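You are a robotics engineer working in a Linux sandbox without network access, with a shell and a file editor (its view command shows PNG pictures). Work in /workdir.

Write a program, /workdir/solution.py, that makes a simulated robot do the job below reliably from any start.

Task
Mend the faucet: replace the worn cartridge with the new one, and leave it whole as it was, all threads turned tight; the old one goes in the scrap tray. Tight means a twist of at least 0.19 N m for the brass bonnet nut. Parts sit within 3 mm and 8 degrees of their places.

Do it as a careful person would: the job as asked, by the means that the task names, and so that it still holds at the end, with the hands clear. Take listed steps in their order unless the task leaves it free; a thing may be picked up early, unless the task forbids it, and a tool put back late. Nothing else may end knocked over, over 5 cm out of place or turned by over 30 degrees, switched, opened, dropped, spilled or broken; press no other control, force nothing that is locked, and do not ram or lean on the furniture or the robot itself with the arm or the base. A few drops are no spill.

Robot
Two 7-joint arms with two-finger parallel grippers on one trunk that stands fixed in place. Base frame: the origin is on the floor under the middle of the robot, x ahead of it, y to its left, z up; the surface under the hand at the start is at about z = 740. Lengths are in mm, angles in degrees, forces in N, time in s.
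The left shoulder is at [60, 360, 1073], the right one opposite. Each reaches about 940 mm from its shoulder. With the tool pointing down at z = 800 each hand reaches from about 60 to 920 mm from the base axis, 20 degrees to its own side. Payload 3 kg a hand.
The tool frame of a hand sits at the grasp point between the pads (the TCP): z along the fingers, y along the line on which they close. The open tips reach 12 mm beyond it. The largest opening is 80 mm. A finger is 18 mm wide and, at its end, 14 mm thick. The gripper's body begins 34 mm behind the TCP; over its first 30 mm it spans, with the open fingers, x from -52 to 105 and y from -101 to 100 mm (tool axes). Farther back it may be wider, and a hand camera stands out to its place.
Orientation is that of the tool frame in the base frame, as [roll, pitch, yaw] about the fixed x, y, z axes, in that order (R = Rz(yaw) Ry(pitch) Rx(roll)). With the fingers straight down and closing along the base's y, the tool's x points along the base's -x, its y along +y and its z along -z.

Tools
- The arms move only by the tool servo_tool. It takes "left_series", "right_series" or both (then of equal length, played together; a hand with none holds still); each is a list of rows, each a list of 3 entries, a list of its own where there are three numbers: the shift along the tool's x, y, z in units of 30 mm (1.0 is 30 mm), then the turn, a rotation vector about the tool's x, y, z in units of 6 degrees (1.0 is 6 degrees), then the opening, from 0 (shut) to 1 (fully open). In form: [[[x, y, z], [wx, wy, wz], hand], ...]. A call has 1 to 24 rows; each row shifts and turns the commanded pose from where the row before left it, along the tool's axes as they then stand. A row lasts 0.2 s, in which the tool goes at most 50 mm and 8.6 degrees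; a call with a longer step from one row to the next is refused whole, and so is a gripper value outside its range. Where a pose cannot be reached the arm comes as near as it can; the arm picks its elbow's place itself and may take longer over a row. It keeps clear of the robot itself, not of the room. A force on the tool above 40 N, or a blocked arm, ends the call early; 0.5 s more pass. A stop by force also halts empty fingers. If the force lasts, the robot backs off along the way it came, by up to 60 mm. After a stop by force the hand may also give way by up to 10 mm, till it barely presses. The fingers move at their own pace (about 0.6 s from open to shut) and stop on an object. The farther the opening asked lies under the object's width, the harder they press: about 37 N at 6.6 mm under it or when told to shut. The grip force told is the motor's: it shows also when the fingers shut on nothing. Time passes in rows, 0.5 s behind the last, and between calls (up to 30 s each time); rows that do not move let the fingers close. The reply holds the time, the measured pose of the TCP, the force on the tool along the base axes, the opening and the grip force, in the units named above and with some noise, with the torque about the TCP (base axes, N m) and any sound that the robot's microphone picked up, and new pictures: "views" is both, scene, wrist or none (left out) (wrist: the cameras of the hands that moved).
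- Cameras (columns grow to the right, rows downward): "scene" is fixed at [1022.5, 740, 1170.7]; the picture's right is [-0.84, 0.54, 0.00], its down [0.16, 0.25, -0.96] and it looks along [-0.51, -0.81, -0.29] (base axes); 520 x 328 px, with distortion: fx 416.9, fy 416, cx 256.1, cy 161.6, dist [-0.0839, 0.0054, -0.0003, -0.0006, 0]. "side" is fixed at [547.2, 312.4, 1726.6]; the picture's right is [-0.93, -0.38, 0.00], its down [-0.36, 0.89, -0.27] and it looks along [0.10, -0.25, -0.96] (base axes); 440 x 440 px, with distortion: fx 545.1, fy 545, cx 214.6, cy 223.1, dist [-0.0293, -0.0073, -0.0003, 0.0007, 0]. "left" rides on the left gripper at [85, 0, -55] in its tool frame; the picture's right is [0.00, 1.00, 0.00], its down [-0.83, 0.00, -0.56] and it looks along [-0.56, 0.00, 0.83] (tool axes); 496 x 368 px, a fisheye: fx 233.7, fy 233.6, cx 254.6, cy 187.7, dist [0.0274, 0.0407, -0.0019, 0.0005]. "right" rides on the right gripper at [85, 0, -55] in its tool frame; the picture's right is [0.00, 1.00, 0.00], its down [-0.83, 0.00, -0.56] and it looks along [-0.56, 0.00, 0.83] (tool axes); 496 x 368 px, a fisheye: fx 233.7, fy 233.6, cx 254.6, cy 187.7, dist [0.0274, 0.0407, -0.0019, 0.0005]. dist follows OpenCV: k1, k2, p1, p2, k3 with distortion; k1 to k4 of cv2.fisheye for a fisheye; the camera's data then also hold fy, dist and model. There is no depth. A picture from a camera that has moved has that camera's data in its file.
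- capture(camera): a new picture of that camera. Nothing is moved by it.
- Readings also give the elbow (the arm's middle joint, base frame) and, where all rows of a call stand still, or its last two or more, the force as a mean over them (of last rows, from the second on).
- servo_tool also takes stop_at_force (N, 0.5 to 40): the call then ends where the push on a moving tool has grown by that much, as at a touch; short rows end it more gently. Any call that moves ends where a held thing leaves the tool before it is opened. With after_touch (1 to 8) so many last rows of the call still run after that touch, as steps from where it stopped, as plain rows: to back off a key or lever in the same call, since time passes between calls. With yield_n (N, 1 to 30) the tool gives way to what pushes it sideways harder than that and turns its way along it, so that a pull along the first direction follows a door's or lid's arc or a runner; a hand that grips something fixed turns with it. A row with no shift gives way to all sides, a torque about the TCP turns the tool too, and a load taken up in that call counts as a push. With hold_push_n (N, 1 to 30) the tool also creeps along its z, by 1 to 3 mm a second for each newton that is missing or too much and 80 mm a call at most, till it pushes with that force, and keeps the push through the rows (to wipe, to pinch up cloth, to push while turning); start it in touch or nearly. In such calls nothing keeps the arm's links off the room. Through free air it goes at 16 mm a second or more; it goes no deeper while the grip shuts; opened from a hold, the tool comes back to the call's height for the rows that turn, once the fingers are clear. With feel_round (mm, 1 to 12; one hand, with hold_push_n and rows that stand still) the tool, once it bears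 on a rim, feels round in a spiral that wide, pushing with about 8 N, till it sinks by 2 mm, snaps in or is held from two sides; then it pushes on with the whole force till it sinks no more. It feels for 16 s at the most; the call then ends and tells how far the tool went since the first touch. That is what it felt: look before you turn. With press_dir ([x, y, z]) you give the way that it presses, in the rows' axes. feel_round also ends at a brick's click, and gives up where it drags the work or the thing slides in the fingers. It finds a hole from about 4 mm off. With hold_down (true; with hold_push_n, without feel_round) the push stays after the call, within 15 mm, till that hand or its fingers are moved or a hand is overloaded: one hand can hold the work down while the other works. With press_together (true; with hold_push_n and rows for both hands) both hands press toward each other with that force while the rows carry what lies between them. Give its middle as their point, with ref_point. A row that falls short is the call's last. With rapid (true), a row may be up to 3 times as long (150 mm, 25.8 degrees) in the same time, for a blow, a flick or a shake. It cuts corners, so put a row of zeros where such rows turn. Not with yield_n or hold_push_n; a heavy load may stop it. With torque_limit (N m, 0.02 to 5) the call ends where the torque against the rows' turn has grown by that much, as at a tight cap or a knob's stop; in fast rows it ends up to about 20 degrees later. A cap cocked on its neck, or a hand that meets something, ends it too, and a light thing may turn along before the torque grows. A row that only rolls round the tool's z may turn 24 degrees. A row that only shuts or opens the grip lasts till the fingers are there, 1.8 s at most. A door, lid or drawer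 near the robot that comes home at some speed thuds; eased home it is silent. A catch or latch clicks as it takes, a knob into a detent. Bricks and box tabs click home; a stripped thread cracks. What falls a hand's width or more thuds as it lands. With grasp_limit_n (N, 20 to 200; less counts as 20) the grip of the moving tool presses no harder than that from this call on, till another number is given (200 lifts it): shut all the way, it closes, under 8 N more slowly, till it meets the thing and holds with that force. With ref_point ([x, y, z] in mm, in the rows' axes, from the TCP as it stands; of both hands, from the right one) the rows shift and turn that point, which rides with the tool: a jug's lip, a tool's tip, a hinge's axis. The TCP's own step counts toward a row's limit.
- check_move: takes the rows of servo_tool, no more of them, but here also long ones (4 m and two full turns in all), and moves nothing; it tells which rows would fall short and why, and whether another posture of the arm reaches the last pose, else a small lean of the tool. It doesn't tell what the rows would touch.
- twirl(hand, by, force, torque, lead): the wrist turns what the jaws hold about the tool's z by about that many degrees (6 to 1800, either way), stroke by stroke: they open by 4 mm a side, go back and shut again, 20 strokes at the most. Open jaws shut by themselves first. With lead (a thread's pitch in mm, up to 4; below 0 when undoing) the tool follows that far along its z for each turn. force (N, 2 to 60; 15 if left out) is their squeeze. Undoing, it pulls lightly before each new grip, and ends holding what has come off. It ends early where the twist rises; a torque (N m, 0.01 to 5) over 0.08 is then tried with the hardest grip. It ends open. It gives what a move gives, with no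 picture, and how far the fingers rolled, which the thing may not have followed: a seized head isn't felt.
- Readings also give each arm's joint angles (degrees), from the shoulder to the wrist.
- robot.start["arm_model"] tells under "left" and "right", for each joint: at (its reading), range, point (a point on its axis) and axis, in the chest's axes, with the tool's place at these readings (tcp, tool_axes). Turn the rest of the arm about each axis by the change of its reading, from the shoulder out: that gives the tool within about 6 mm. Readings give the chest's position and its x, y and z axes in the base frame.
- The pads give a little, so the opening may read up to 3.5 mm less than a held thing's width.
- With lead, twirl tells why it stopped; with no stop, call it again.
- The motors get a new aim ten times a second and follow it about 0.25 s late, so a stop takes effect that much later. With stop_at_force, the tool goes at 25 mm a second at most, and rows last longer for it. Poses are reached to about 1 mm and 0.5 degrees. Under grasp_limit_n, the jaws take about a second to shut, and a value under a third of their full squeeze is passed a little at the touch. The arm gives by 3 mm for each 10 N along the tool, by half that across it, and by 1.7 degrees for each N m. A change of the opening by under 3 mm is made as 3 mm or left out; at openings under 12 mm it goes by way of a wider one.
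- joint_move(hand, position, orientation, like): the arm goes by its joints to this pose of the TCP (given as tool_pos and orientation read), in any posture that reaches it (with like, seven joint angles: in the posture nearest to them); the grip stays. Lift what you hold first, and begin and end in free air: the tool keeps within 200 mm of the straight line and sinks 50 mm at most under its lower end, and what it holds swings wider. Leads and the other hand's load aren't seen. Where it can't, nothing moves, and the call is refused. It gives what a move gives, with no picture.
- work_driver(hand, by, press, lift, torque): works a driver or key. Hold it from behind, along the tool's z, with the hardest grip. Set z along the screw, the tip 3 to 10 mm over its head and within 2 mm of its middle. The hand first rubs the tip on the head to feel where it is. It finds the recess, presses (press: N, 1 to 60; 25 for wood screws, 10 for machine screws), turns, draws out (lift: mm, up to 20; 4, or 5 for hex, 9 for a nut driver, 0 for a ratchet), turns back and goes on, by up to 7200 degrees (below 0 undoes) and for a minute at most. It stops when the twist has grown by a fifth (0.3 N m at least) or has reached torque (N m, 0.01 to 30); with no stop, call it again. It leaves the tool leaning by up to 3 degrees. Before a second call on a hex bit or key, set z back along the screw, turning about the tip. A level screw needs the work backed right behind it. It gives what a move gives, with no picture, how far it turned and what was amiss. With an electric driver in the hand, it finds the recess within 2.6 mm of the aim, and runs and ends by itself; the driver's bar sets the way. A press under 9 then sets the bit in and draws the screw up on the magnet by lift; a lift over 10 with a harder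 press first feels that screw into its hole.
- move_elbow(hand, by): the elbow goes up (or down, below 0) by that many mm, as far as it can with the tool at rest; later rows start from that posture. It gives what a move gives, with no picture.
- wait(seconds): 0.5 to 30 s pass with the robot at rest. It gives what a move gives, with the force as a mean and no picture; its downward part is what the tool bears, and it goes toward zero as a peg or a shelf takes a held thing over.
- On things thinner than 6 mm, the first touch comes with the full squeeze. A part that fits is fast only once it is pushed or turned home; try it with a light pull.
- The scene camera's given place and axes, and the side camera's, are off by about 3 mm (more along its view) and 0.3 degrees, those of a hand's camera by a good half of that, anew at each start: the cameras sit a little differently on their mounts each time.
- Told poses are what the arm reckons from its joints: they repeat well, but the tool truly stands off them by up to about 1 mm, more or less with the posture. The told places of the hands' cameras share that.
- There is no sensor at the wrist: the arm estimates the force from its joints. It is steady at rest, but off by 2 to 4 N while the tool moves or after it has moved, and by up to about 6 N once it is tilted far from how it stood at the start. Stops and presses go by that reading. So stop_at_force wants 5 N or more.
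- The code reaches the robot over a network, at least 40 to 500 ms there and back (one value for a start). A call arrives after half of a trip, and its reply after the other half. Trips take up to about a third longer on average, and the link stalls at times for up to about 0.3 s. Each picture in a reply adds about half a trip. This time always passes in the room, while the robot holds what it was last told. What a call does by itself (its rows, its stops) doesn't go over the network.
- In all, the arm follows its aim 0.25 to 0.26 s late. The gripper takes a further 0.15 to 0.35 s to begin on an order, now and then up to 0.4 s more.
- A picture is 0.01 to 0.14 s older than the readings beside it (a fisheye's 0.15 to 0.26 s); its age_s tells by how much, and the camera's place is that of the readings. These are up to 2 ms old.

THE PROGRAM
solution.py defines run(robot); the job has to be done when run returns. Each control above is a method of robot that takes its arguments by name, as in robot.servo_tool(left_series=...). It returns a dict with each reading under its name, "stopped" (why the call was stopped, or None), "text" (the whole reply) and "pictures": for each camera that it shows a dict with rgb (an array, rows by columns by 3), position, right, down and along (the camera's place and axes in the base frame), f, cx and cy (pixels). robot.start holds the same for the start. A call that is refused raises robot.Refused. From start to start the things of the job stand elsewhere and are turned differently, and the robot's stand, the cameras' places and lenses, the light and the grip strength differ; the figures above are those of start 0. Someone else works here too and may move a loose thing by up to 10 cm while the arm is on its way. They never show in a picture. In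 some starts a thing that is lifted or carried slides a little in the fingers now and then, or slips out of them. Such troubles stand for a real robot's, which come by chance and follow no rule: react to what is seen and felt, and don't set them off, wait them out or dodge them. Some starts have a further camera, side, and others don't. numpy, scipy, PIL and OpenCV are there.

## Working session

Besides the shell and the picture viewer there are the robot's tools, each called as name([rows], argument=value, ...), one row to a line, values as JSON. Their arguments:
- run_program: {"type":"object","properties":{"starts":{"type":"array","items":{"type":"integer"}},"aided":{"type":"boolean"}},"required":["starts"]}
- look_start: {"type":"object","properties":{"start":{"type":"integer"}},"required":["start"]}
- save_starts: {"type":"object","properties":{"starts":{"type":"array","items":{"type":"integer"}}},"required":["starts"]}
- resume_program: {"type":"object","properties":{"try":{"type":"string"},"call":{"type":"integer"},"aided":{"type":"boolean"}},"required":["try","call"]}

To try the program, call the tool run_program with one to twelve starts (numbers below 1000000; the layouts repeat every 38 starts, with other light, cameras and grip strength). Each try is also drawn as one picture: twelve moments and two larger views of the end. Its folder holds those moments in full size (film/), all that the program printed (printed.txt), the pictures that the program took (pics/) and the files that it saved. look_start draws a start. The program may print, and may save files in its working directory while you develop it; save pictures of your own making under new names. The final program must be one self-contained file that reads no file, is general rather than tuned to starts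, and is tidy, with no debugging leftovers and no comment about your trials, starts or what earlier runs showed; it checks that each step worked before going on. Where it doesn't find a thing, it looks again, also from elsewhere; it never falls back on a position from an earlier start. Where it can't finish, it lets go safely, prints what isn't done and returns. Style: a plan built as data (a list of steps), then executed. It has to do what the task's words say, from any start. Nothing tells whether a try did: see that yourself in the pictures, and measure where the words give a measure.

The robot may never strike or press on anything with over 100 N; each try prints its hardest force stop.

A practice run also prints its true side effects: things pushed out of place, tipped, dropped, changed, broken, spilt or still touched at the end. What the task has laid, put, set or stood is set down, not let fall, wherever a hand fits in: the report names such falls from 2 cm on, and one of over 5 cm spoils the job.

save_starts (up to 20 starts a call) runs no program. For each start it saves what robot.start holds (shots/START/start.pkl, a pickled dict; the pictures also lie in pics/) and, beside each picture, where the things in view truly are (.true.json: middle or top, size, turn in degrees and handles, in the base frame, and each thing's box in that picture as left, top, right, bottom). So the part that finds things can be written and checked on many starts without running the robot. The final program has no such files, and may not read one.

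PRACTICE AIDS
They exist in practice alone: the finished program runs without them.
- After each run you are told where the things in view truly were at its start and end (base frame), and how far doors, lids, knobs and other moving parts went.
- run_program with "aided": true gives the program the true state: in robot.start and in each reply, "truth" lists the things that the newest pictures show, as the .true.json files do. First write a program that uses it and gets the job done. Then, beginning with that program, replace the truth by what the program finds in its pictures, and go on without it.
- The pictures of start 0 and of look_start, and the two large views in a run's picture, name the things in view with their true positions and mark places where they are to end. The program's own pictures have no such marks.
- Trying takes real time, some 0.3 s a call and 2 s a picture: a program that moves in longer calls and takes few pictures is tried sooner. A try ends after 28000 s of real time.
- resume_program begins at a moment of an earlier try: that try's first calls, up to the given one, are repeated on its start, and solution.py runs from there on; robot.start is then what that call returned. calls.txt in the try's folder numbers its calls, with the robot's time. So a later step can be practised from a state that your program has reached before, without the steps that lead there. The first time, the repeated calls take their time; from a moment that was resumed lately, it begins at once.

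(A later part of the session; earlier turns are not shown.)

```bash
cd /workdir; sed -n 860,1270p dev/core.py
```

```text
        points = self.level(grid(centre, half, pitch))
        others = [self.faucet.foot, *but] + [place.foot for other, place in self.places.items() if other is not part]
        vacant = np.all([span(points - foot) > 30 for foot in others], 0)
        return points[vacant & (self.read_map(self.inland, points) > -40)]

    def off_leaflet(self, pos):
        """The position, raised till the hand can turn there clear of the leaflet."""
        if not self.leaflet:
            return pos
        point, normal = self.leaflet
        return at_height(pos, np.clip(pos[2] + (95 - (pos - point) @ normal) / normal[2], pos[2], HIGH_Z))

    def follow(self, picture):
        """Notes where the loose things in the picture stand; tells whether one has moved."""
        moved = False
        score, tray = find_tray([picture], self.tray.foot, 130)
        if score > max(find_tray([picture], self.tray.foot, 3, [self.tray.yaw])[0] + 0.1, 0.6):
            moved, self.tray = True, tray
        for part, place in self.places.items():
            if self.on_faucet(part) or not picture.shows(place.foot):
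                continue
            score, foot = find_standing(picture, part, grid(place.foot, 6, 1.0))
            if score < FOUND:
                needed = min(max(score, 0.1) + FOUND, SURE)
                score, foot = find_standing(picture, part, self.ground(part, place.foot, 130, 1.5))
                if score < needed:
                    continue
            shifted = span(foot - place.foot) > (6 if score > SURE else 10)
            self.places[part] = Place(foot, None if shifted and part.jaw_step > 15 else place.yaw)
            moved |= shifted
        return moved

    def obstacles(self, but, steep):
        """Points on all that a hand could meet; one that leans steeply does not get under the spout."""
        ridge = SPOUT_RADIUS * np.array([[0, -1, 0], [0, -0.7, 0.7], [0, 0, 1], [0, 0.7, 0.7], [0, 1, 0]])
        spout = placed((dotted(SPOUT)[:, None] + ridge).reshape(-1, 3), self.faucet)
        tops = [placed(np.concatenate([circle(28, MOUTH_Z), rectangle(PLATE_HALF, PLATE_Z)]), self.faucet),
                placed(rectangle(TRAY_HALF - 2, TRAY_HEIGHT), self.tray)]
        tops += [placed(top_points(part), Place(place.foot, place.yaw or 0.0))
                 for part, place in self.places.items() if part is not but]
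        tops = np.concatenate(tops + [spout] * steep)
        points = np.concatenate([tops - depth * UP for depth in (0, 30, 60)] + [spout] * (not steep))
        return points[points[:, 2] > BENCH_Z]

    def clearance(self, part, shape, tcp, heading, lean, obstacles):
        """The least room around the shape on its way down to each pose, and in the camera's view of the part."""
        axes, shape = tool_axes(heading, lean), np.broadcast_to(shape, (len(tcp), *shape.shape[1:]))

        def room(x, y, z, back, front, half, rounding, end):
            x, y = np.maximum(back - x, x - front), np.abs(y) - half
            aside = np.hypot(np.maximum(x, 0), np.maximum(y, 0)) + np.minimum(np.maximum(x, y), 0)
            return np.maximum(aside - rounding, z - end).min(1)

        def least_room(tcp, axes, shape):
            local = np.moveaxis((obstacles - tcp[:, None]) @ axes, 2, 0)
            in_view = np.maximum(room(*local, 0, 45, 0, part.radius, part.grip - 28) + 12, 4)
            return np.min([room(*local, *box) for box in np.moveaxis(shape, 0, 2)[..., None]] + [in_view], 0)

        least = in_batches(least_room, tcp, axes, shape, size=1000)
        if self.leaflet:
            point, normal = self.leaflet
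            x, y, z = (normal @ axes).T
            for back, front, half, rounding, end in [*np.moveaxis(shape, 0, 2), (0, 0, 0, 110, -200)]:
                nearest = np.minimum(back * x, front * x) - half * np.abs(y) - rounding * np.hypot(x, y) + end * z
                least = np.minimum(least, (tcp - point) @ normal + nearest)
        return least

    def best_pose(self, part, shape, tcp, heading, lean, merit, wanted, least=-5):
        """Of these poses the one that is reached, has the room wanted and has the most merit."""
        arm = self.arm
        turn, axes = arm.wrist_turn(tcp, heading), tool_axes(heading, lean)
        above = tcp + way_up(heading, lean) * (TRAVEL_Z - tcp[:, 2:])
        spare = np.minimum(arm.spare_reach(tcp, axes), arm.spare_reach(above, axes))
        spare = np.where(np.abs(lean) > STEEP, np.minimum(spare, arm.spare_reach(above)), spare)
        folded = 380 + 1.5 * np.abs(lean) - span(tcp - WRIST * axes[:, :, 2] - arm.shoulder)
        merit = merit - np.abs(turn) / 100 + np.minimum(spare, 15) / 3 - np.maximum(folded, 0) / 7
        tips = tcp + np.multiply.outer([1, -1], (shape[:, 0, 2:3] - 6) * axes[:, :, 1])
        merit -= np.maximum(14 - self.read_map(self.room, tips).min(0), 0) * (tcp[:, 2] < BENCH_Z + 42)
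        usable = (np.abs(turn) <= WRIST_PLAY) & (spare > 0) & np.isfinite(merit)
        if not usable.any():
            raise Mishap(f"there is no place for the {part.name} within reach")
        heading, room = arm.mid_heading(tcp) + turn, np.full(len(tcp), -np.inf)
        shape = np.broadcast_to(shape, (len(tcp), *shape.shape[1:]))
        for steep in (False, True):
            some = usable & ((np.abs(lean) > STEEP) == steep)
            if some.any():
                poses = tcp[some], heading[some], lean[some]
                room[some] = self.clearance(part, shape[some], *poses, self.obstacles(part, steep))
        merit = np.where(room > least, merit + np.minimum(room, wanted) + 3 * np.minimum(room - 3, 0), -np.inf)
        while np.isfinite(merit.max()):
            best = merit.argmax()
            if abs(lean[best]) < STEEP or arm.can_reach(tcp[best], heading[best], 1.08 * lean[best]):
                return tcp[best], heading[best], lean[best]
            alike = (np.abs(heading - heading[best]) < 20) & (lean / lean[best] > 0.9) & (span(tcp - tcp[best]) < 80)
            merit[alike] = -np.inf
        raise Mishap(f"there is no room for the hand with the {part.name}")

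    def fits(self, turn):
        """Whether the wrist can put a part on the faucet when the hand's heading is that far from the part's yaw."""
        return np.abs(self.arm.wrist_turn(self.faucet.foot, self.faucet.yaw + turn)) <= WRIST_PLAY

    def shunned(self, heading):
        return sum(np.abs(wrap(heading - failed)) < 40 for failed in self.failed)

    def grasp_pose(self, part):
        """A pose that grips the part, if possible so that it can go straight onto the faucet."""
        foot, yaw = self.places[part]
        turn, skew, lean = np.array(list(product(np.arange(0.0, 360.0, part.jaw_step),
                                                 range(-part.skew, part.skew + 1, 8), range(-24, 25, 8)))).T
        tcp = foot + part.grip * UP + np.abs(lean)[:, None] * UP * (part is RING) / 6
        heading = yaw + turn + skew
        merit = 8 * self.fits(turn) - 9 * self.shunned(heading) - np.abs(skew) / 4 - np.abs(lean) / 2
        return self.best_pose(part, hand_shape(jaw_opening(part), *BODY), tcp, heading, lean, merit, 15, 2)

    def hemmed_in(self, part):
        """Whether the part's usual grips have no room, or the best of them has been tried in vain."""
        try:
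            return self.shunned(self.grasp_pose(part)[1]) > 0
        except Mishap:
            return True

    def lying_grasp(self, part, pose):
        """A pose that grips a fallen part so that it can be turned toward upright, or at least moved; and its catch."""
        spots = np.outer([*part.waists, middle_height(part)], UP)
        if part is LEVER and pose.axes[2, 2] > UPRIGHT:  # its handle and the top of its cap may be free
            spots[:2] = HANDLE[6], 20 * UP
        heading, lean, spot, back = np.array(list(product(range(0, 360, 6), range(-56, 41, 4), range(3), (3, 7, 11)))).T
        axes = tool_axes(heading, lean)
        held = np.swapaxes(axes, 1, 2) @ pose.axes
        middles = back[:, None] * UP - np.einsum("nij,nj->ni", held, spots[spot] - middle_height(part) * UP)
        tcp = pose.middle - np.einsum("nij,nj->ni", axes, middles)
        width, cost, *letting_down = in_batches(lambda *poses: judge_grips(part, *poses), middles, held, size=200).T
        askew = np.sin(2 * np.arcsin(np.clip(held[:, 1, 2], -1, 1)))  # the jaws meet neither its wall nor its ends
        cost += 0.7 * np.maximum(width - np.where(spots[spot, 0], 0, 2 * part.radius), 0) + 25 * askew ** 2
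        cost += 4 * (back.max() - back) * held[:, 1, 2] ** 2  # a pad on one of its ends must not get into the hole
        cost += back + np.abs(lean) / 20 + 9 * self.shunned(heading)
        cost[tcp[:, 2] < self.level(pose.middle)[2] + hand_extent(lean)] = np.inf
        grasp = self.best_pose(part, hand_shape(np.minimum(width + 16, 80), *BODY), tcp, heading, lean, -cost, 10)
        turned = np.abs(wrap(heading - grasp[1])) + np.abs(lean - grasp[2])
        best = np.argmin(np.linalg.norm(tcp - grasp[0], axis=1) + turned)
        return grasp, Catch(part, Pose(middles[best], held[best]), *(a[best] for a in letting_down), width[best])

    def way_out(self, part, pose, hand):
        """The level shift that takes a part from under the spout, to the side that the hand is on."""
        points = np.vstack([pose.middle + surface(part) @ pose.axes.T, hand])
        u, v, z = ((points - self.faucet.foot) @ upright_axes(self.faucet.yaw)).T
        side, margin = np.sign(v[-1]), SPOUT_RADIUS + 4
        low = (u > SPOUT[0, 0]) & (u < SPOUT[-1, 0] + margin) & (z < SPOUT[1, 2])
        if not (np.abs(v[low]) < margin).any():
            return np.zeros(3)
        return side * (margin - (side * v[low]).min()) * along(self.faucet.yaw + 90)

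    def free_spots(self, part, radius):
        """Spots near the faucet with that much free bench round them, and their merit.

        What can roll is kept away from the bench's edge.
        """
        away = span(self.spots - self.faucet.foot)
        apart = np.min([span(self.spots - place.foot) for place in self.places.values()], 0, initial=90)
        merit = 7 * np.sqrt(np.clip(self.room - radius, 0, 40)) + apart / 2 - away / 12
        merit += np.minimum(self.inland, 160) / 3 * (part is not LEVER)
        free = (self.room > radius + 10) & (away > 100) & (away < 300) & ~inside(self.spots, self.tray, TRAY_HALF)
        return self.spots[free], merit[free]

    def regrasp_merit(self, part, shape, tcp, heading, lean):
        """How well the hand comes back to each pose once a cartridge stands in the tray."""
        in_tray = placed(rectangle(TRAY_HALF - 25, TRAY_Z - BENCH_Z + WORN.height, 5), self.tray)
        obstacles = np.concatenate([self.obstacles(part, abs(lean) > STEEP)] + [in_tray] * (not self.in_tray(WORN)))
        room = self.clearance(part, shape, tcp, heading, np.full(len(tcp), lean), obstacles)
        spare = self.arm.spare_reach(tcp, tool_axes(heading, lean))
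        play = WRIST_PLAY - np.abs(self.arm.wrist_turn(tcp, heading))
        return 2 * np.minimum(room - 12, 0) + np.minimum(spare - 10, 0) + 3 * np.minimum(play - 5, 0)

    def parking_pose(self, hold):
        """A pose that stands the held part on free bench, where it can be gripped again as the faucet needs it."""
        part, shape = hold.part, upright_shape(hold.part)
        regrip = next((turn for turn in range(0, 360, max(part.jaw_step, 90)) if self.fits(turn - hold.yaw)), 0)
        spots, merit = self.free_spots(part, part.radius)
        spot, turn = (a.ravel() for a in np.meshgrid(range(len(spots)), np.arange(-180.0, 180.0, 30.0)))
        heading = self.arm.heading + turn
        merit = merit[spot] - np.abs(turn) / 60
        merit += self.regrasp_merit(part, shape, spots[spot] + part.grip * UP, heading + regrip, 0.0)
        tcp = spots[spot] - upright_axes(heading) @ hold.offset
        return self.best_pose(part, shape, tcp, heading, np.full(len(tcp), hold.pitch), merit, 28)

    def tipping_pose(self, catch):
        """A pose on free bench at which to let down a part that was gripped lying."""
        part, (middle, axes) = catch.part, catch.pose
        spots, merit = self.free_spots(part, middle_height(part) + 5)
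        spot, heading = (a.ravel() for a in np.meshgrid(range(len(spots)), np.arange(0.0, 360.0, 20.0)))
        tcp, merit = spots[spot] + catch.height * UP - tool_axes(heading, catch.lean) @ middle * [1, 1, 0], merit[spot]
        top, again = tool_axes(0.0, catch.lean) @ axes[:, 2], (heading, 0.0)
        if top[2] < np.cos(np.radians(part.rights)):  # it will lie, and the next grip leans toward its top
            again = (heading + bearing(top), -45.0) if top[0] > 0 else (heading + bearing(-top), 28.0)
        merit += self.regrasp_merit(part, hand_shape(2 * part.radius + 16, HULL), tcp, *again)
        merit -= 25 * self.shunned(heading)
        x, y, z = (middle + surface(part) @ axes.T).T
        shape = hand_shape(catch.width + 12, HULL, (x.min(), x.max(), np.abs(y).max(), 0, z.max()))
        return self.best_pose(part, shape, tcp, heading, np.full(len(tcp), catch.lean), merit, 20)

    def tray_pose(self, hold):
        """A pose that stands the held part in the tray, leaning where that is needed to reach it."""
        u, v, heading, lean = np.array(list(product(range(-28, 29, 7), range(-16, 17, 8), range(0, 360, 20),
                                                    range(-24, 25, 6))), float).T
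        tilt = lean - hold.pitch
        feet = placed(np.column_stack([u, v, TRAY_Z - BENCH_Z + 17 * np.abs(np.sin(np.radians(tilt)))]), self.tray)
        tcp = feet - upright_axes(heading, tilt) @ hold.offset
        merit = -np.abs(tilt) / 2 - np.hypot(u, v) / 10
        return self.best_pose(hold.part, upright_shape(hold.part), tcp, heading, lean, merit, 12)


# ---------------------------------------------------------------- the job

class Job:
    def __init__(self, robot):
        self.arms = [Arm(robot, side) for side in ("right", "left")]
        self.start_pictures = [Picture(data, data["rgb"]) for data in robot.start["pictures"].values()]
        self.arm = self.bench = self.hold = None
        self.missing = {}  # parts that have to be looked for, and where they were last

    # moving

    def go(self, *pose, **options):
        """Moves the working hand, and checks that it keeps its load."""
        stopped = self.arm.move(*pose, **options)
        if self.hold and not self.jaws_hold(self.hold):
            raise Mishap(f"the {self.hold.part.name} slipped out of the jaws")
        return stopped

    def jaws_hold(self, hold):
        return -2.5 < self.arm.reading("finger_gap") - hold.width < 4.5

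    def over(self, z, pose=None):
        """The point at that height on the line along which the hand comes down to a pose."""
        tcp, heading, lean = pose or (self.arm.pos, self.arm.heading, self.arm.lean)
        return tcp + way_up(heading, lean) * (z - tcp[2])

    def rise(self):
        if self.arm.pos[2] < TRAVEL_Z - 1:
            over_faucet = span(self.arm.pos - self.bench.faucet.foot) < 25
            self.go(at_height(self.arm.pos, TRAVEL_Z) if over_faucet else self.over(TRAVEL_Z))
        if abs(self.arm.lean) > STEEP:
            self.go(lean=0.0)

    def travel(self, pose):
        """Goes over a pose, and leans far only there."""
        self.rise()
        if abs(pose[2]) > STEEP:
            self.go(self.over(TRAVEL_Z, pose), pose[1], 0.0)
        self.go(self.over(TRAVEL_Z, pose), *pose[1:], rest=1)

    def feel_way(self, pos, step=4.0):
        """Goes gently toward pos; tells whether something stopped the hand before it."""
        return self.go(pos, step=step, loaded=True, stop_at_force=7)

    def come_down(self, pose, z):
        """Comes down toward a pose as far as that height, which has to be free."""
        quick = GUARD_Z + (self.hold.part.grip if self.hold else 12)
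        if self.arm.pos[2] > quick + 5:
            self.go(self.over(max(quick, z), pose))
        for _ in range(2):
            if z >= quick or not self.feel_way(self.over(z, pose)):
                return
        raise Mishap("something is in the way of the hand")

    def look_from(self, pos, turn):
        pos = self.arm.nearest_reachable(pos, np.interp(pos[2], [TRAVEL_Z, TRAVEL_Z + 60], [2, 20]))
        self.go(pos, self.arm.mid_heading(pos) + turn, 0.0, rest=2)
        return self.arm.look()

    def sweep(self, turns):
        """The wrist turns in the order that begins nearest to where the wrist is."""
        now = self.arm.heading - self.arm.mid_heading(self.arm.pos)
        return turns if abs(turns[0] - now) < abs(turns[-1] - now) else turns[::-1]

    def hover(self, choose):
        """Goes over the pose that choose gives, and chooses anew if things have been moved."""
        self.rise()
        for _ in range(5):
            pose = choose()
            self.travel(pose)
            picture = self.arm.look()
            if not self.bench.follow(picture):
                return pose, picture
        raise Mishap("the things on the bench keep moving")

    # finding

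    def choose_arm(self, effort):
        """Makes the arm with the least effort the working one, and takes the other out of the way."""
        self.arm, idle = sorted(self.arms, key=effort)
        idle.move(at_height(idle.pos, max(idle.pos[2], 1100)))
        aside = at_height(idle.shoulder + [420, 0, 0], IDLE_Z)
        idle.move(aside, idle.mid_heading(aside))
        self.go(at_height(self.arm.pos, max(self.arm.pos[2], HIGH_Z)))

    def survey(self):
        centre = rough_tray(self.start_pictures)
        self.choose_arm(lambda arm: span(centre - arm.shoulder) + 30 * arm.sign)
        for shift in [np.zeros(3), *circle(150, 0, 4)]:
            pictures = [self.look_from(at_height(centre + shift, HIGH_Z), turn) for turn in self.sweep((-120, 0, 120))]
            score, faucet = find_faucet(pictures, centre + shift)
            if score > 0.06:
                break
        else:
            raise Unseen("the faucet is not to be seen")
        tray = find_tray(pictures, centre, 200)[1]
        self.choose_arm(lambda arm: max(span(faucet.foot - arm.shoulder) + 60, span(tray.foot - arm.shoulder))
                        + 2 * max(CRAMPED - span(faucet.foot - arm.shoulder), 0))
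        close = [self.look_from(at_height(faucet.foot, HIGH_Z), self.sweep((-130, 130))[0])]
        close += [self.look_from(at_height(faucet.foot, TRAVEL_Z), turn) for turn in self.sweep(range(-130, 131, 52))]
        faucet, self.arm.mount = measure_faucet(close, faucet)
        self.bench = Bench(self.arm, faucet, tray, pictures + close)
        ground = self.bench.ground(NEW, faucet.foot, 330, 2.0)
        score, foot = max((find_standing(picture, NEW, ground) for picture in close), key=lambda top: top[0])
        if score > SURE:
            self.bench.places[NEW] = Place(foot, None)
        else:
            self.missing[NEW] = faucet.foot

    def look_round(self, centre, z, back):
        """Pictures from four sides, with the hand that far back from centre."""
        self.rise()
        middle = self.arm.mid_heading(centre)
        return [self.look_from(self.bench.off_leaflet(at_height(centre, z) - back * along(middle + turn)), turn)
                for turn in self.sweep((-135, -45, 45, 135))]

    def locate(self, part):
        """The pose of a missing part: looks where it was last, then from higher up and from all round."""
        bench, last, refuted, likely = self.bench, self.missing[part], [], []
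        perches = bench.seat(part).foot + np.arange(0.0, 60.0, 2.0)[:, None] * UP
        needed = FOUND + 0.05 * len(bench.failed)

        def find(pictures, centre, half):
            tops = [find_lying(pictures, part, bench.ground(part, centre, half, 3.0, refuted))]
            if span(perches[0] - centre) < half and all(span(perches[0] - guess) > 15 for guess in refuted):
                tops.append(find_lying(pictures, part, perches))
            return max(tops, key=lambda top: top[0])

        score, pose = find(self.look_round(last, TRAVEL_Z, 45), last, 120)
        if score > needed and span(pose.middle - last) < 50:
            return pose
        for centre in [last, *(bench.faucet.foot + circle(150, 0, 4))]:
            pictures = None
            for _ in range(3):
                if score > GLIMPSED:
                    guess = pose.middle
                    score, pose = find(self.look_round(guess, TRAVEL_Z, 45), guess, 50)
                    if score > needed:
                        return pose
                    if score > LIKELY:
                        likely.append((score, pose))
                    refuted.append(guess)
                pictures = pictures or self.look_round(centre, HIGH_Z, 0)
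                score, pose = find(pictures, centre, 240)
                if score < GLIMPSED:
                    break
        if not likely:
            raise Unseen(f"the {part.name} is not to be seen")
        return max(likely, key=lambda top: top[0])[1]

    def lose(self, part, why):
        self.missing[part] = self.bench.places.pop(part).foot
        raise Mishap(f"the {part.name} {why}")

    def sight(self, part, picture, half=8):
        """Where exactly the part's foot is, if the picture shows the part at its place."""
        place = self.bench.places[part]
        score, foot = find_standing(picture, part, grid(place.foot, half, 0.7))
        if score < FOUND or span(foot - place.foot) > half + 1:
            return None
        if not self.bench.on_faucet(part):
            self.bench.places[part] = Place(foot, place.yaw)
        return foot

    def confirm(self, part, half):
        """Checks that the part under the hand stands within half of its place."""
        if self.sight(part, self.arm.look(), half) is None:
            self.lose(part, "is not where it should be")

    def read_yaw(self, part):
        """Finds out from above which way the lever or a cartridge is turned."""
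        read, places = dot_scores if part is LEVER else rib_scores, self.bench.places
        for _ in range(3):
            before, scores = places[part].foot, []
            for picture in self.look_round(before, TRAVEL_Z, 0):
                self.bench.follow(picture)
                foot = self.sight(part, picture)
                if foot is not None:
                    scores.append(read(picture, foot, np.eye(3)))
            if not scores:
                self.lose(part, "is not where it should be")
            if span(places[part].foot - before) < 10:
                break
        places[part] = places[part]._replace(yaw=peak_yaw(sum(scores)))

    def inspect(self, picture):
        """Measures how the held part sits in the jaws; tells whether it shows near where it should."""
        part, (tcp, axes) = self.hold.part, self.arm.measured()
        score, offset, pitch = find_held(picture, self.hold, tcp, axes)
        if score < FOUND:
            return False
        part_axes = axes * [-1, 1, -1] @ upright_axes(0.0, -pitch)
        dots = dot_scores(picture, tcp + part_axes @ offset, part_axes) if part is LEVER else 0
        yaw = peak_yaw(dots) - self.arm.heading if np.any(dots) else self.hold.yaw
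        self.hold = self.hold._replace(offset=offset, pitch=pitch, yaw=yaw)
        return True

    # handling

    def grip(self, part):
```

```bash
cd /workdir; sed -n 1270,1660p dev/core.py
```

```text
    def grip(self, part):
        """Shuts the jaws on the part at whose place the hand is."""
        yaw = self.bench.places[part].yaw - self.arm.heading
        if part.jaw_step == 90:  # the jaws turn a square stem into line
            yaw = 90 * np.round(yaw / 90)
        hold = Hold(part, -part.grip * UP, self.arm.lean, yaw, part.width)
        self.arm.set_jaws(0)
        if not self.jaws_hold(hold):
            self.arm.set_jaws(jaw_opening(part))
            self.lose(part, "did not come between the jaws")
        del self.bench.places[part]
        self.hold = hold

    def release(self, foot=None):
        """Opens the jaws on the held part, which stands on that foot or else on the faucet."""
        foot = at_height(self.bench.faucet.foot, self.held_foot()[2]) if foot is None else foot
        hold, self.hold = self.hold, None
        self.bench.places[hold.part] = Place(foot, self.arm.heading + hold.yaw)
        self.arm.set_jaws(hold.width + 16)

    def held_foot(self):
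        tcp, axes = self.arm.measured()
        return tcp + axes * [-1, 1, -1] @ upright_axes(0.0, -self.hold.pitch) @ self.hold.offset

    def draw_out(self, part, pose):
        """Slides a part that was just gripped from under the spout, if it lay there."""
        way = self.bench.way_out(part, pose, self.arm.pos - 70 * self.arm.reckoned[1][:, 2])
        if way.any():
            self.go(self.arm.pos + 3 * UP)
            self.feel_way(self.arm.pos + way)

    def reach_into_faucet(self, part, heading):
        """Brings the open jaws round a part that is on the faucet."""
        arm, foot = self.arm, self.bench.places[part].foot
        self.rise()
        arm.opening = jaw_opening(part)
        self.go(at_height(foot, TRAVEL_Z), arm.mid_heading(foot), 0.0, turn=8.2)
        arm.lift_elbow()
        self.go(None, heading, turn=16)
        self.come_down((foot, heading, 0.0), foot[2] + part.grip + 6)
        self.go(foot + part.grip * UP)

    def take_from_faucet(self, part):
        arm, (foot, yaw) = self.arm, self.bench.places[part]
        turns = arm.wrist_turn(foot, yaw + np.arange(0.0, 360.0, part.jaw_step))
        self.reach_into_faucet(part, arm.mid_heading(foot) + turns[np.abs(turns).argmin()])
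        self.grip(part)
        self.go(arm.pos + 14 * UP, step=1.5, loaded=True)

    def take_from_bench(self, part):
        arm, bench = self.arm, self.bench

        def choose():
            for shifts_left in (2, 1, 0):
                if bench.places[part].yaw is None:
                    self.read_yaw(part)
                if not shifts_left or not bench.hemmed_in(part):
                    arm.opening = jaw_opening(part)
                    return bench.grasp_pose(part)
                self.shift(part)

        for _ in range(4):
            (tcp, heading, lean), _ = self.hover(choose)
            self.come_down((tcp, heading, lean), bench.places[part].foot[2] + part.height + 26)
            if not bench.follow(arm.look()):
                break
        else:
            raise Mishap("the things on the bench keep moving")
        place = bench.places[part]
        pose = at_height(place.foot, tcp[2]), heading, lean
        bench.failed.append(heading)
        self.go(self.over(arm.pos[2], pose))
        self.come_down(pose, tcp[2])
        self.grip(part)
        bench.failed.clear()
        self.draw_out(part, standing(part, place))

    def take(self, part):
        """Has the part in the jaws, clear of the bench."""
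        if self.hold and self.hold.part is not part:
            self.set_down(self.bench.parking_pose)
        if not self.hold:
            if self.bench.places[part].yaw is None and self.bench.on_faucet(part):
                self.read_yaw(part)
            if not self.bench.on_faucet(part):
                self.take_from_bench(part)
            elif part is NUT:
                self.unscrew(part)
            else:
                self.take_from_faucet(part)
        self.rise()

    def set_down(self, choose):
        """Stands the held part where choose says, and checks that it stays there."""
        part = self.hold.part
        for _ in range(3):
            before = self.hold
            pose, picture = self.hover(lambda: choose(self.hold))
            seen = self.inspect(picture)
            if seen and max(abs(self.hold.pitch - before.pitch), np.linalg.norm(self.hold.offset - before.offset)) < 3:
                break
        self.come_down(pose, pose[0][2] + (6 if seen else 30))
        if not self.feel_way(self.over(pose[0][2] - 9, pose), step=2.0):
            self.bench.room[span(self.bench.spots - pose[0]) < 50] = 0
            raise Mishap(f"nothing bears the {part.name} there")
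        self.release(self.bench.level(self.held_foot()))
        self.go(self.over(self.arm.pos[2] + 50), rest=1)
        self.confirm(part, 12)

    def start_afresh(self, part):
        """Stands the held part on the bench, where its yaw will be read anew."""
        self.set_down(self.bench.parking_pose)
        self.bench.places[part] = self.bench.places[part]._replace(yaw=None)

    def bring_to_faucet(self, part):
        """Holds the part upright over the faucet, turned as it has to go in."""
        arm, faucet = self.arm, self.bench.faucet
        for attempt in range(6):
            self.take(part)
            turn = arm.wrist_turn(faucet.foot, faucet.yaw - self.hold.yaw)
            if part.jaw_step == 15:
                turn = np.clip(turn, -WRIST_PLAY, WRIST_PLAY)
            heading = arm.mid_heading(faucet.foot) + turn
            tcp = faucet.foot - upright_axes(heading) @ self.hold.offset
            spare = arm.spare_reach(at_height(tcp, part.seat + part.grip), tool_axes(heading, self.hold.pitch))
            if part.jaw_step == 90 and arm.reading("finger_gap") > part.width + 0.8:  # the jaws have its stem's corners
                self.start_afresh(part)
                continue
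            if abs(turn) > WRIST_PLAY + 5 or abs(self.hold.pitch) > (9 if attempt < 2 else STEEP) or spare < -1:
                self.set_down(self.bench.parking_pose)
                continue
            self.go(at_height(tcp, TRAVEL_Z), heading, self.hold.pitch, rest=1)
            if not self.inspect(arm.look()):
                self.set_down(self.bench.parking_pose)
                continue
            skew = wrap(faucet.yaw - self.hold.yaw - heading) * (part.jaw_step > 15)
            if abs(skew) < 8 and abs(self.hold.pitch - arm.lean) < 3:
                self.go(None, heading + skew, self.hold.pitch)
                return
        raise Mishap(f"the {part.name} does not stay straight in the jaws")

    def lower_onto_faucet(self, part):
        """Lowers the part till it rests near its seat, feeling round where it catches."""
        arm = self.arm
        self.bring_to_faucet(part)

        def tcp_for(foot_z):
            return at_height(self.bench.faucet.foot, foot_z) - upright_axes(arm.heading) @ self.hold.offset

        self.feel_way(tcp_for(part.entry + 4))
        for width in (3, 5):
            self.go(tcp_for(part.entry + 3))
            self.feel_way(tcp_for(part.seat - 6), step=2.5)
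            if self.held_foot()[2] > part.seat + part.slack:
                arm.feel_round(8, width)
                self.feel_way(at_height(arm.pos, tcp_for(part.seat - 6)[2]), step=2.5)
            if self.held_foot()[2] < part.seat + part.slack:
                return
            self.go(at_height(arm.pos, tcp_for(part.entry + 6)[2]), step=5.0)
        if part.jaw_step > 15:
            self.start_afresh(part)
        raise Mishap(f"the {part.name} does not go onto the faucet")

    def push_home(self, part):
        """Pushes the held part down, harder each time, till it is in its seat; the dome snaps in there."""
        for force, step in ((part.push, 1.2), (FIRM_PUSH, 1.5), (FIRM_PUSH, 3.0)):
            self.go(self.arm.pos - (part.slack + force / 2) * UP, step=step, loaded=True, stop_at_force=force)
            home = self.held_foot()[2] < part.seat + 2.2
            if home and (part is not DOME or "snap" in self.arm.reply["text"]):
                return
        if not home:
            raise Mishap(f"the {part.name} does not go home")

    def check_seated(self, part):
        """Lets go of the part on the faucet, and checks from above that it sits in its seat."""
        if self.hold:
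            self.release()
        self.bench.places[part] = Place(self.bench.seat(part).foot, self.bench.places[part].yaw)
        self.go(at_height(self.arm.pos, min(self.arm.pos[2] + 50, TRAVEL_Z)), rest=1)
        self.confirm(part, 2.5)

    def tip(self, part, pose):
        """Grips a fallen part, turns it toward upright as far as the bench allows and lets it down."""
        arm, bench = self.arm, self.bench
        grasp, catch = bench.lying_grasp(part, pose)
        bench.failed.append(grasp[1])
        arm.opening = opening = min(catch.width + 16, 80)
        self.travel(grasp)
        self.come_down(grasp, grasp[0][2])
        gap = arm.set_jaws(0)
        if abs(gap - catch.width) > 7:
            arm.set_jaws(opening)
        else:
            self.hold = catch._replace(width=gap)
            bench.failed.clear()
            self.draw_out(part, pose)
            self.let_down()

    def let_down(self):
        """Lets a part that was gripped lying settle on free bench."""
        self.rise()
        pose = self.hover(lambda: self.bench.tipping_pose(self.hold))[0]
        self.bench.failed.append(pose[1])
        self.come_down(pose, pose[0][2] + 6)
        self.feel_way(pose[0] - 5 * UP, step=1.5)
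        self.bench.failed.clear()
        hold, self.hold = self.hold, None
        self.missing[hold.part] = self.arm.pos
        self.arm.set_jaws(min(hold.width + 12, 80))
        self.go(rest=5)
        self.go(self.arm.pos - 50 * self.arm.reckoned[1][:, 2], step=4.0, rest=4)

    def stand_up(self, part):
        """Finds a missing part, and tips it over till it stands on its foot."""
        for _ in range(8):
            middle, axes = pose = self.locate(part)
            self.missing[part] = middle
            if (abs(axes[2, 2]) if part is RING else axes[2, 2]) > UPRIGHT:
                foot = middle - middle_height(part) * UP
                foot[2] = next((z for z in (BENCH_Z, TRAY_Z, PLATE_Z) if abs(z - foot[2]) < 2.5), foot[2])
                self.bench.places[part] = Place(foot, None if part.jaw_step > 15 else 0.0)
                del self.missing[part]
                return
            self.tip(part, pose)
        raise Mishap(f"the {part.name} does not stand up")

    def shift(self, part):
        """Moves a part that is hemmed in to free bench, by another grip than its usual one."""
        place = self.bench.places.pop(part)
        self.missing[part] = place.foot
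        self.tip(part, standing(part, place))
        self.stand_up(part)

    # the steps

    def free_hand(self):
        """Lets go of a part that has slipped, was gripped lying or sits on the faucet."""
        hold = self.hold
        if hold and not self.jaws_hold(hold):
            self.missing[hold.part], self.hold = self.arm.pos, None
            self.arm.set_jaws(80)
        elif isinstance(hold, Catch):
            self.let_down()
        elif hold and span(self.held_foot() - self.bench.faucet.foot) < 15 and self.held_foot()[2] < hold.part.entry:
            self.release()

    def recover(self):
        """Has every part that was lost standing again."""
        self.free_hand()
        for part in list(self.missing):
            self.stand_up(part)

    def lay_aside(self, part):
        if self.hold or self.bench.on_faucet(part):
            self.take(part)
            self.set_down(self.bench.parking_pose)

    def scrap(self, part):
        if not self.bench.in_tray(part):
            self.take(part)
            self.set_down(self.bench.tray_pose)

    def fit(self, part):
        self.lower_onto_faucet(part)
        if part.push:
            self.push_home(part)
        self.check_seated(part)

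    def regrip(self, part, heading):
        """Turns the open jaws round the nut to that heading, and takes it again."""
        tcp = self.bench.places[part].foot + part.grip * UP
        self.go(tcp + 2 * UP, heading, turn=22)
        self.go(tcp)
        self.grip(part)

    def unscrew(self, part):
        """Turns the nut back stroke by stroke, till a light pull lifts it."""
        arm = self.arm
        middle = arm.mid_heading(self.bench.faucet.foot)
        self.reach_into_faucet(part, middle - 125)
        self.grip(part)
        for _ in range(10):
            self.go(arm.pos + 1.5 * UP, loaded=True)
            self.go(None, middle + 125, turn=16, loaded=True, torque_limit=1.0)
            height = arm.reading("tool_pos")[2]
            self.go(arm.pos + 4.5 * UP, step=1.5, rest=1, loaded=True)
            if arm.reading("tool_pos")[2] > height + 2.5:
                return
            self.go(arm.pos - 5 * UP, loaded=True)
            self.release()
            self.regrip(part, middle - 125)
        raise Mishap("the nut does not come off")

    def ease_tight(self, last_heading):
        """Turns on in small steps while the nut resists; tells whether it took the full twist or all the jaws give."""
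        twists = []
        while self.arm.heading > last_heading and (len(twists) < 3 or np.mean(twists[-4:]) > FREE_TWIST):
            self.go(None, self.arm.heading - 1.5, rest=1, loaded=True)
            twists.append(self.arm.twist())
            pushed_aside = span(self.arm.reading("wrist_force")) > 18  # the jaws ride over its corners
            if twists[-1] > FULL_TWIST or np.sum(np.array(twists) > TIGHT) > (5 if pushed_aside else 30):
                return True
        return False

    def tighten(self, part):
        """Screws the nut down stroke by stroke, till letting go shows that it took enough twist."""
        arm = self.arm
        middle = arm.mid_heading(self.bench.faucet.foot)
        if not self.bench.on_faucet(part):
            self.put_on(part)
        self.reach_into_faucet(part, middle + 125)
        self.grip(part)
        for _ in range(10):
            self.go(arm.pos - 1.5 * UP, loaded=True)
            full = False
            while arm.heading > middle - 120 and not full:
                resisted = self.go(None, max(arm.heading - 130, middle - 125), turn=5.5, loaded=True, torque_limit=0.2)
                full = resisted and self.ease_tight(middle - WRIST_PLAY)
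            twist = arm.twist()
            self.release()
            if full and twist - arm.twist() > TIGHT:
                return self.check_seated(part)
            self.regrip(part, middle + 125)
        raise Mishap("the nut does not get tight")

    def put_on(self, part):
        self.lower_onto_faucet(part)
        self.release()

    def withdraw(self):
        self.rise()
        self.go(self.arm.nearest_reachable(at_height(self.arm.pos, HIGH_Z), 30))

    def let_go_safely(self):
        self.free_hand()
        if self.hold:
            self.set_down(self.bench.parking_pose)
        if self.bench:
            self.withdraw()


PLAN = [
    ("find the faucet, the tray and the new cartridge", Job.survey),
    ("take off the lever", Job.lay_aside, LEVER),
    ("take off the dome", Job.lay_aside, DOME),
    ("unscrew the nut", Job.lay_aside, NUT),
    ("take off the ring", Job.lay_aside, RING),
    ("put the worn cartridge in the tray", Job.scrap, WORN),
    ("push in the new cartridge", Job.fit, NEW),
    ("put the ring back", Job.fit, RING),
    ("put the nut back", Job.put_on, NUT),
    ("tighten the nut", Job.tighten, NUT),
    ("push the dome back on", Job.fit, DOME),
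    ("push the lever back on", Job.fit, LEVER),
    ("take the hand away", Job.withdraw),
]


def carry_out(job, robot, words, step, *parts):
    """Tries a step till it works or patience runs out; tells whether it worked."""
    patience = 7
    while patience > 0:
        try:
            job.recover()
            step(job, *parts)
            return True
        except (Mishap, robot.Refused) as mishap:
            print(f"While trying to {words}: {mishap}.")
            patience -= 3 if isinstance(mishap, Unseen) else 1
    return False


def run(robot):
    job = Job(robot)
    for index, entry in enumerate(PLAN):
        if not carry_out(job, robot, *entry):
            try:
                job.let_go_safely()
            except (Mishap, robot.Refused) as mishap:
                print(f"While letting go: {mishap}.")
            print("Not done:", "; ".join(words for words, *_ in PLAN[index:]) + ".")
            return
    print("The faucet is mended.")
```

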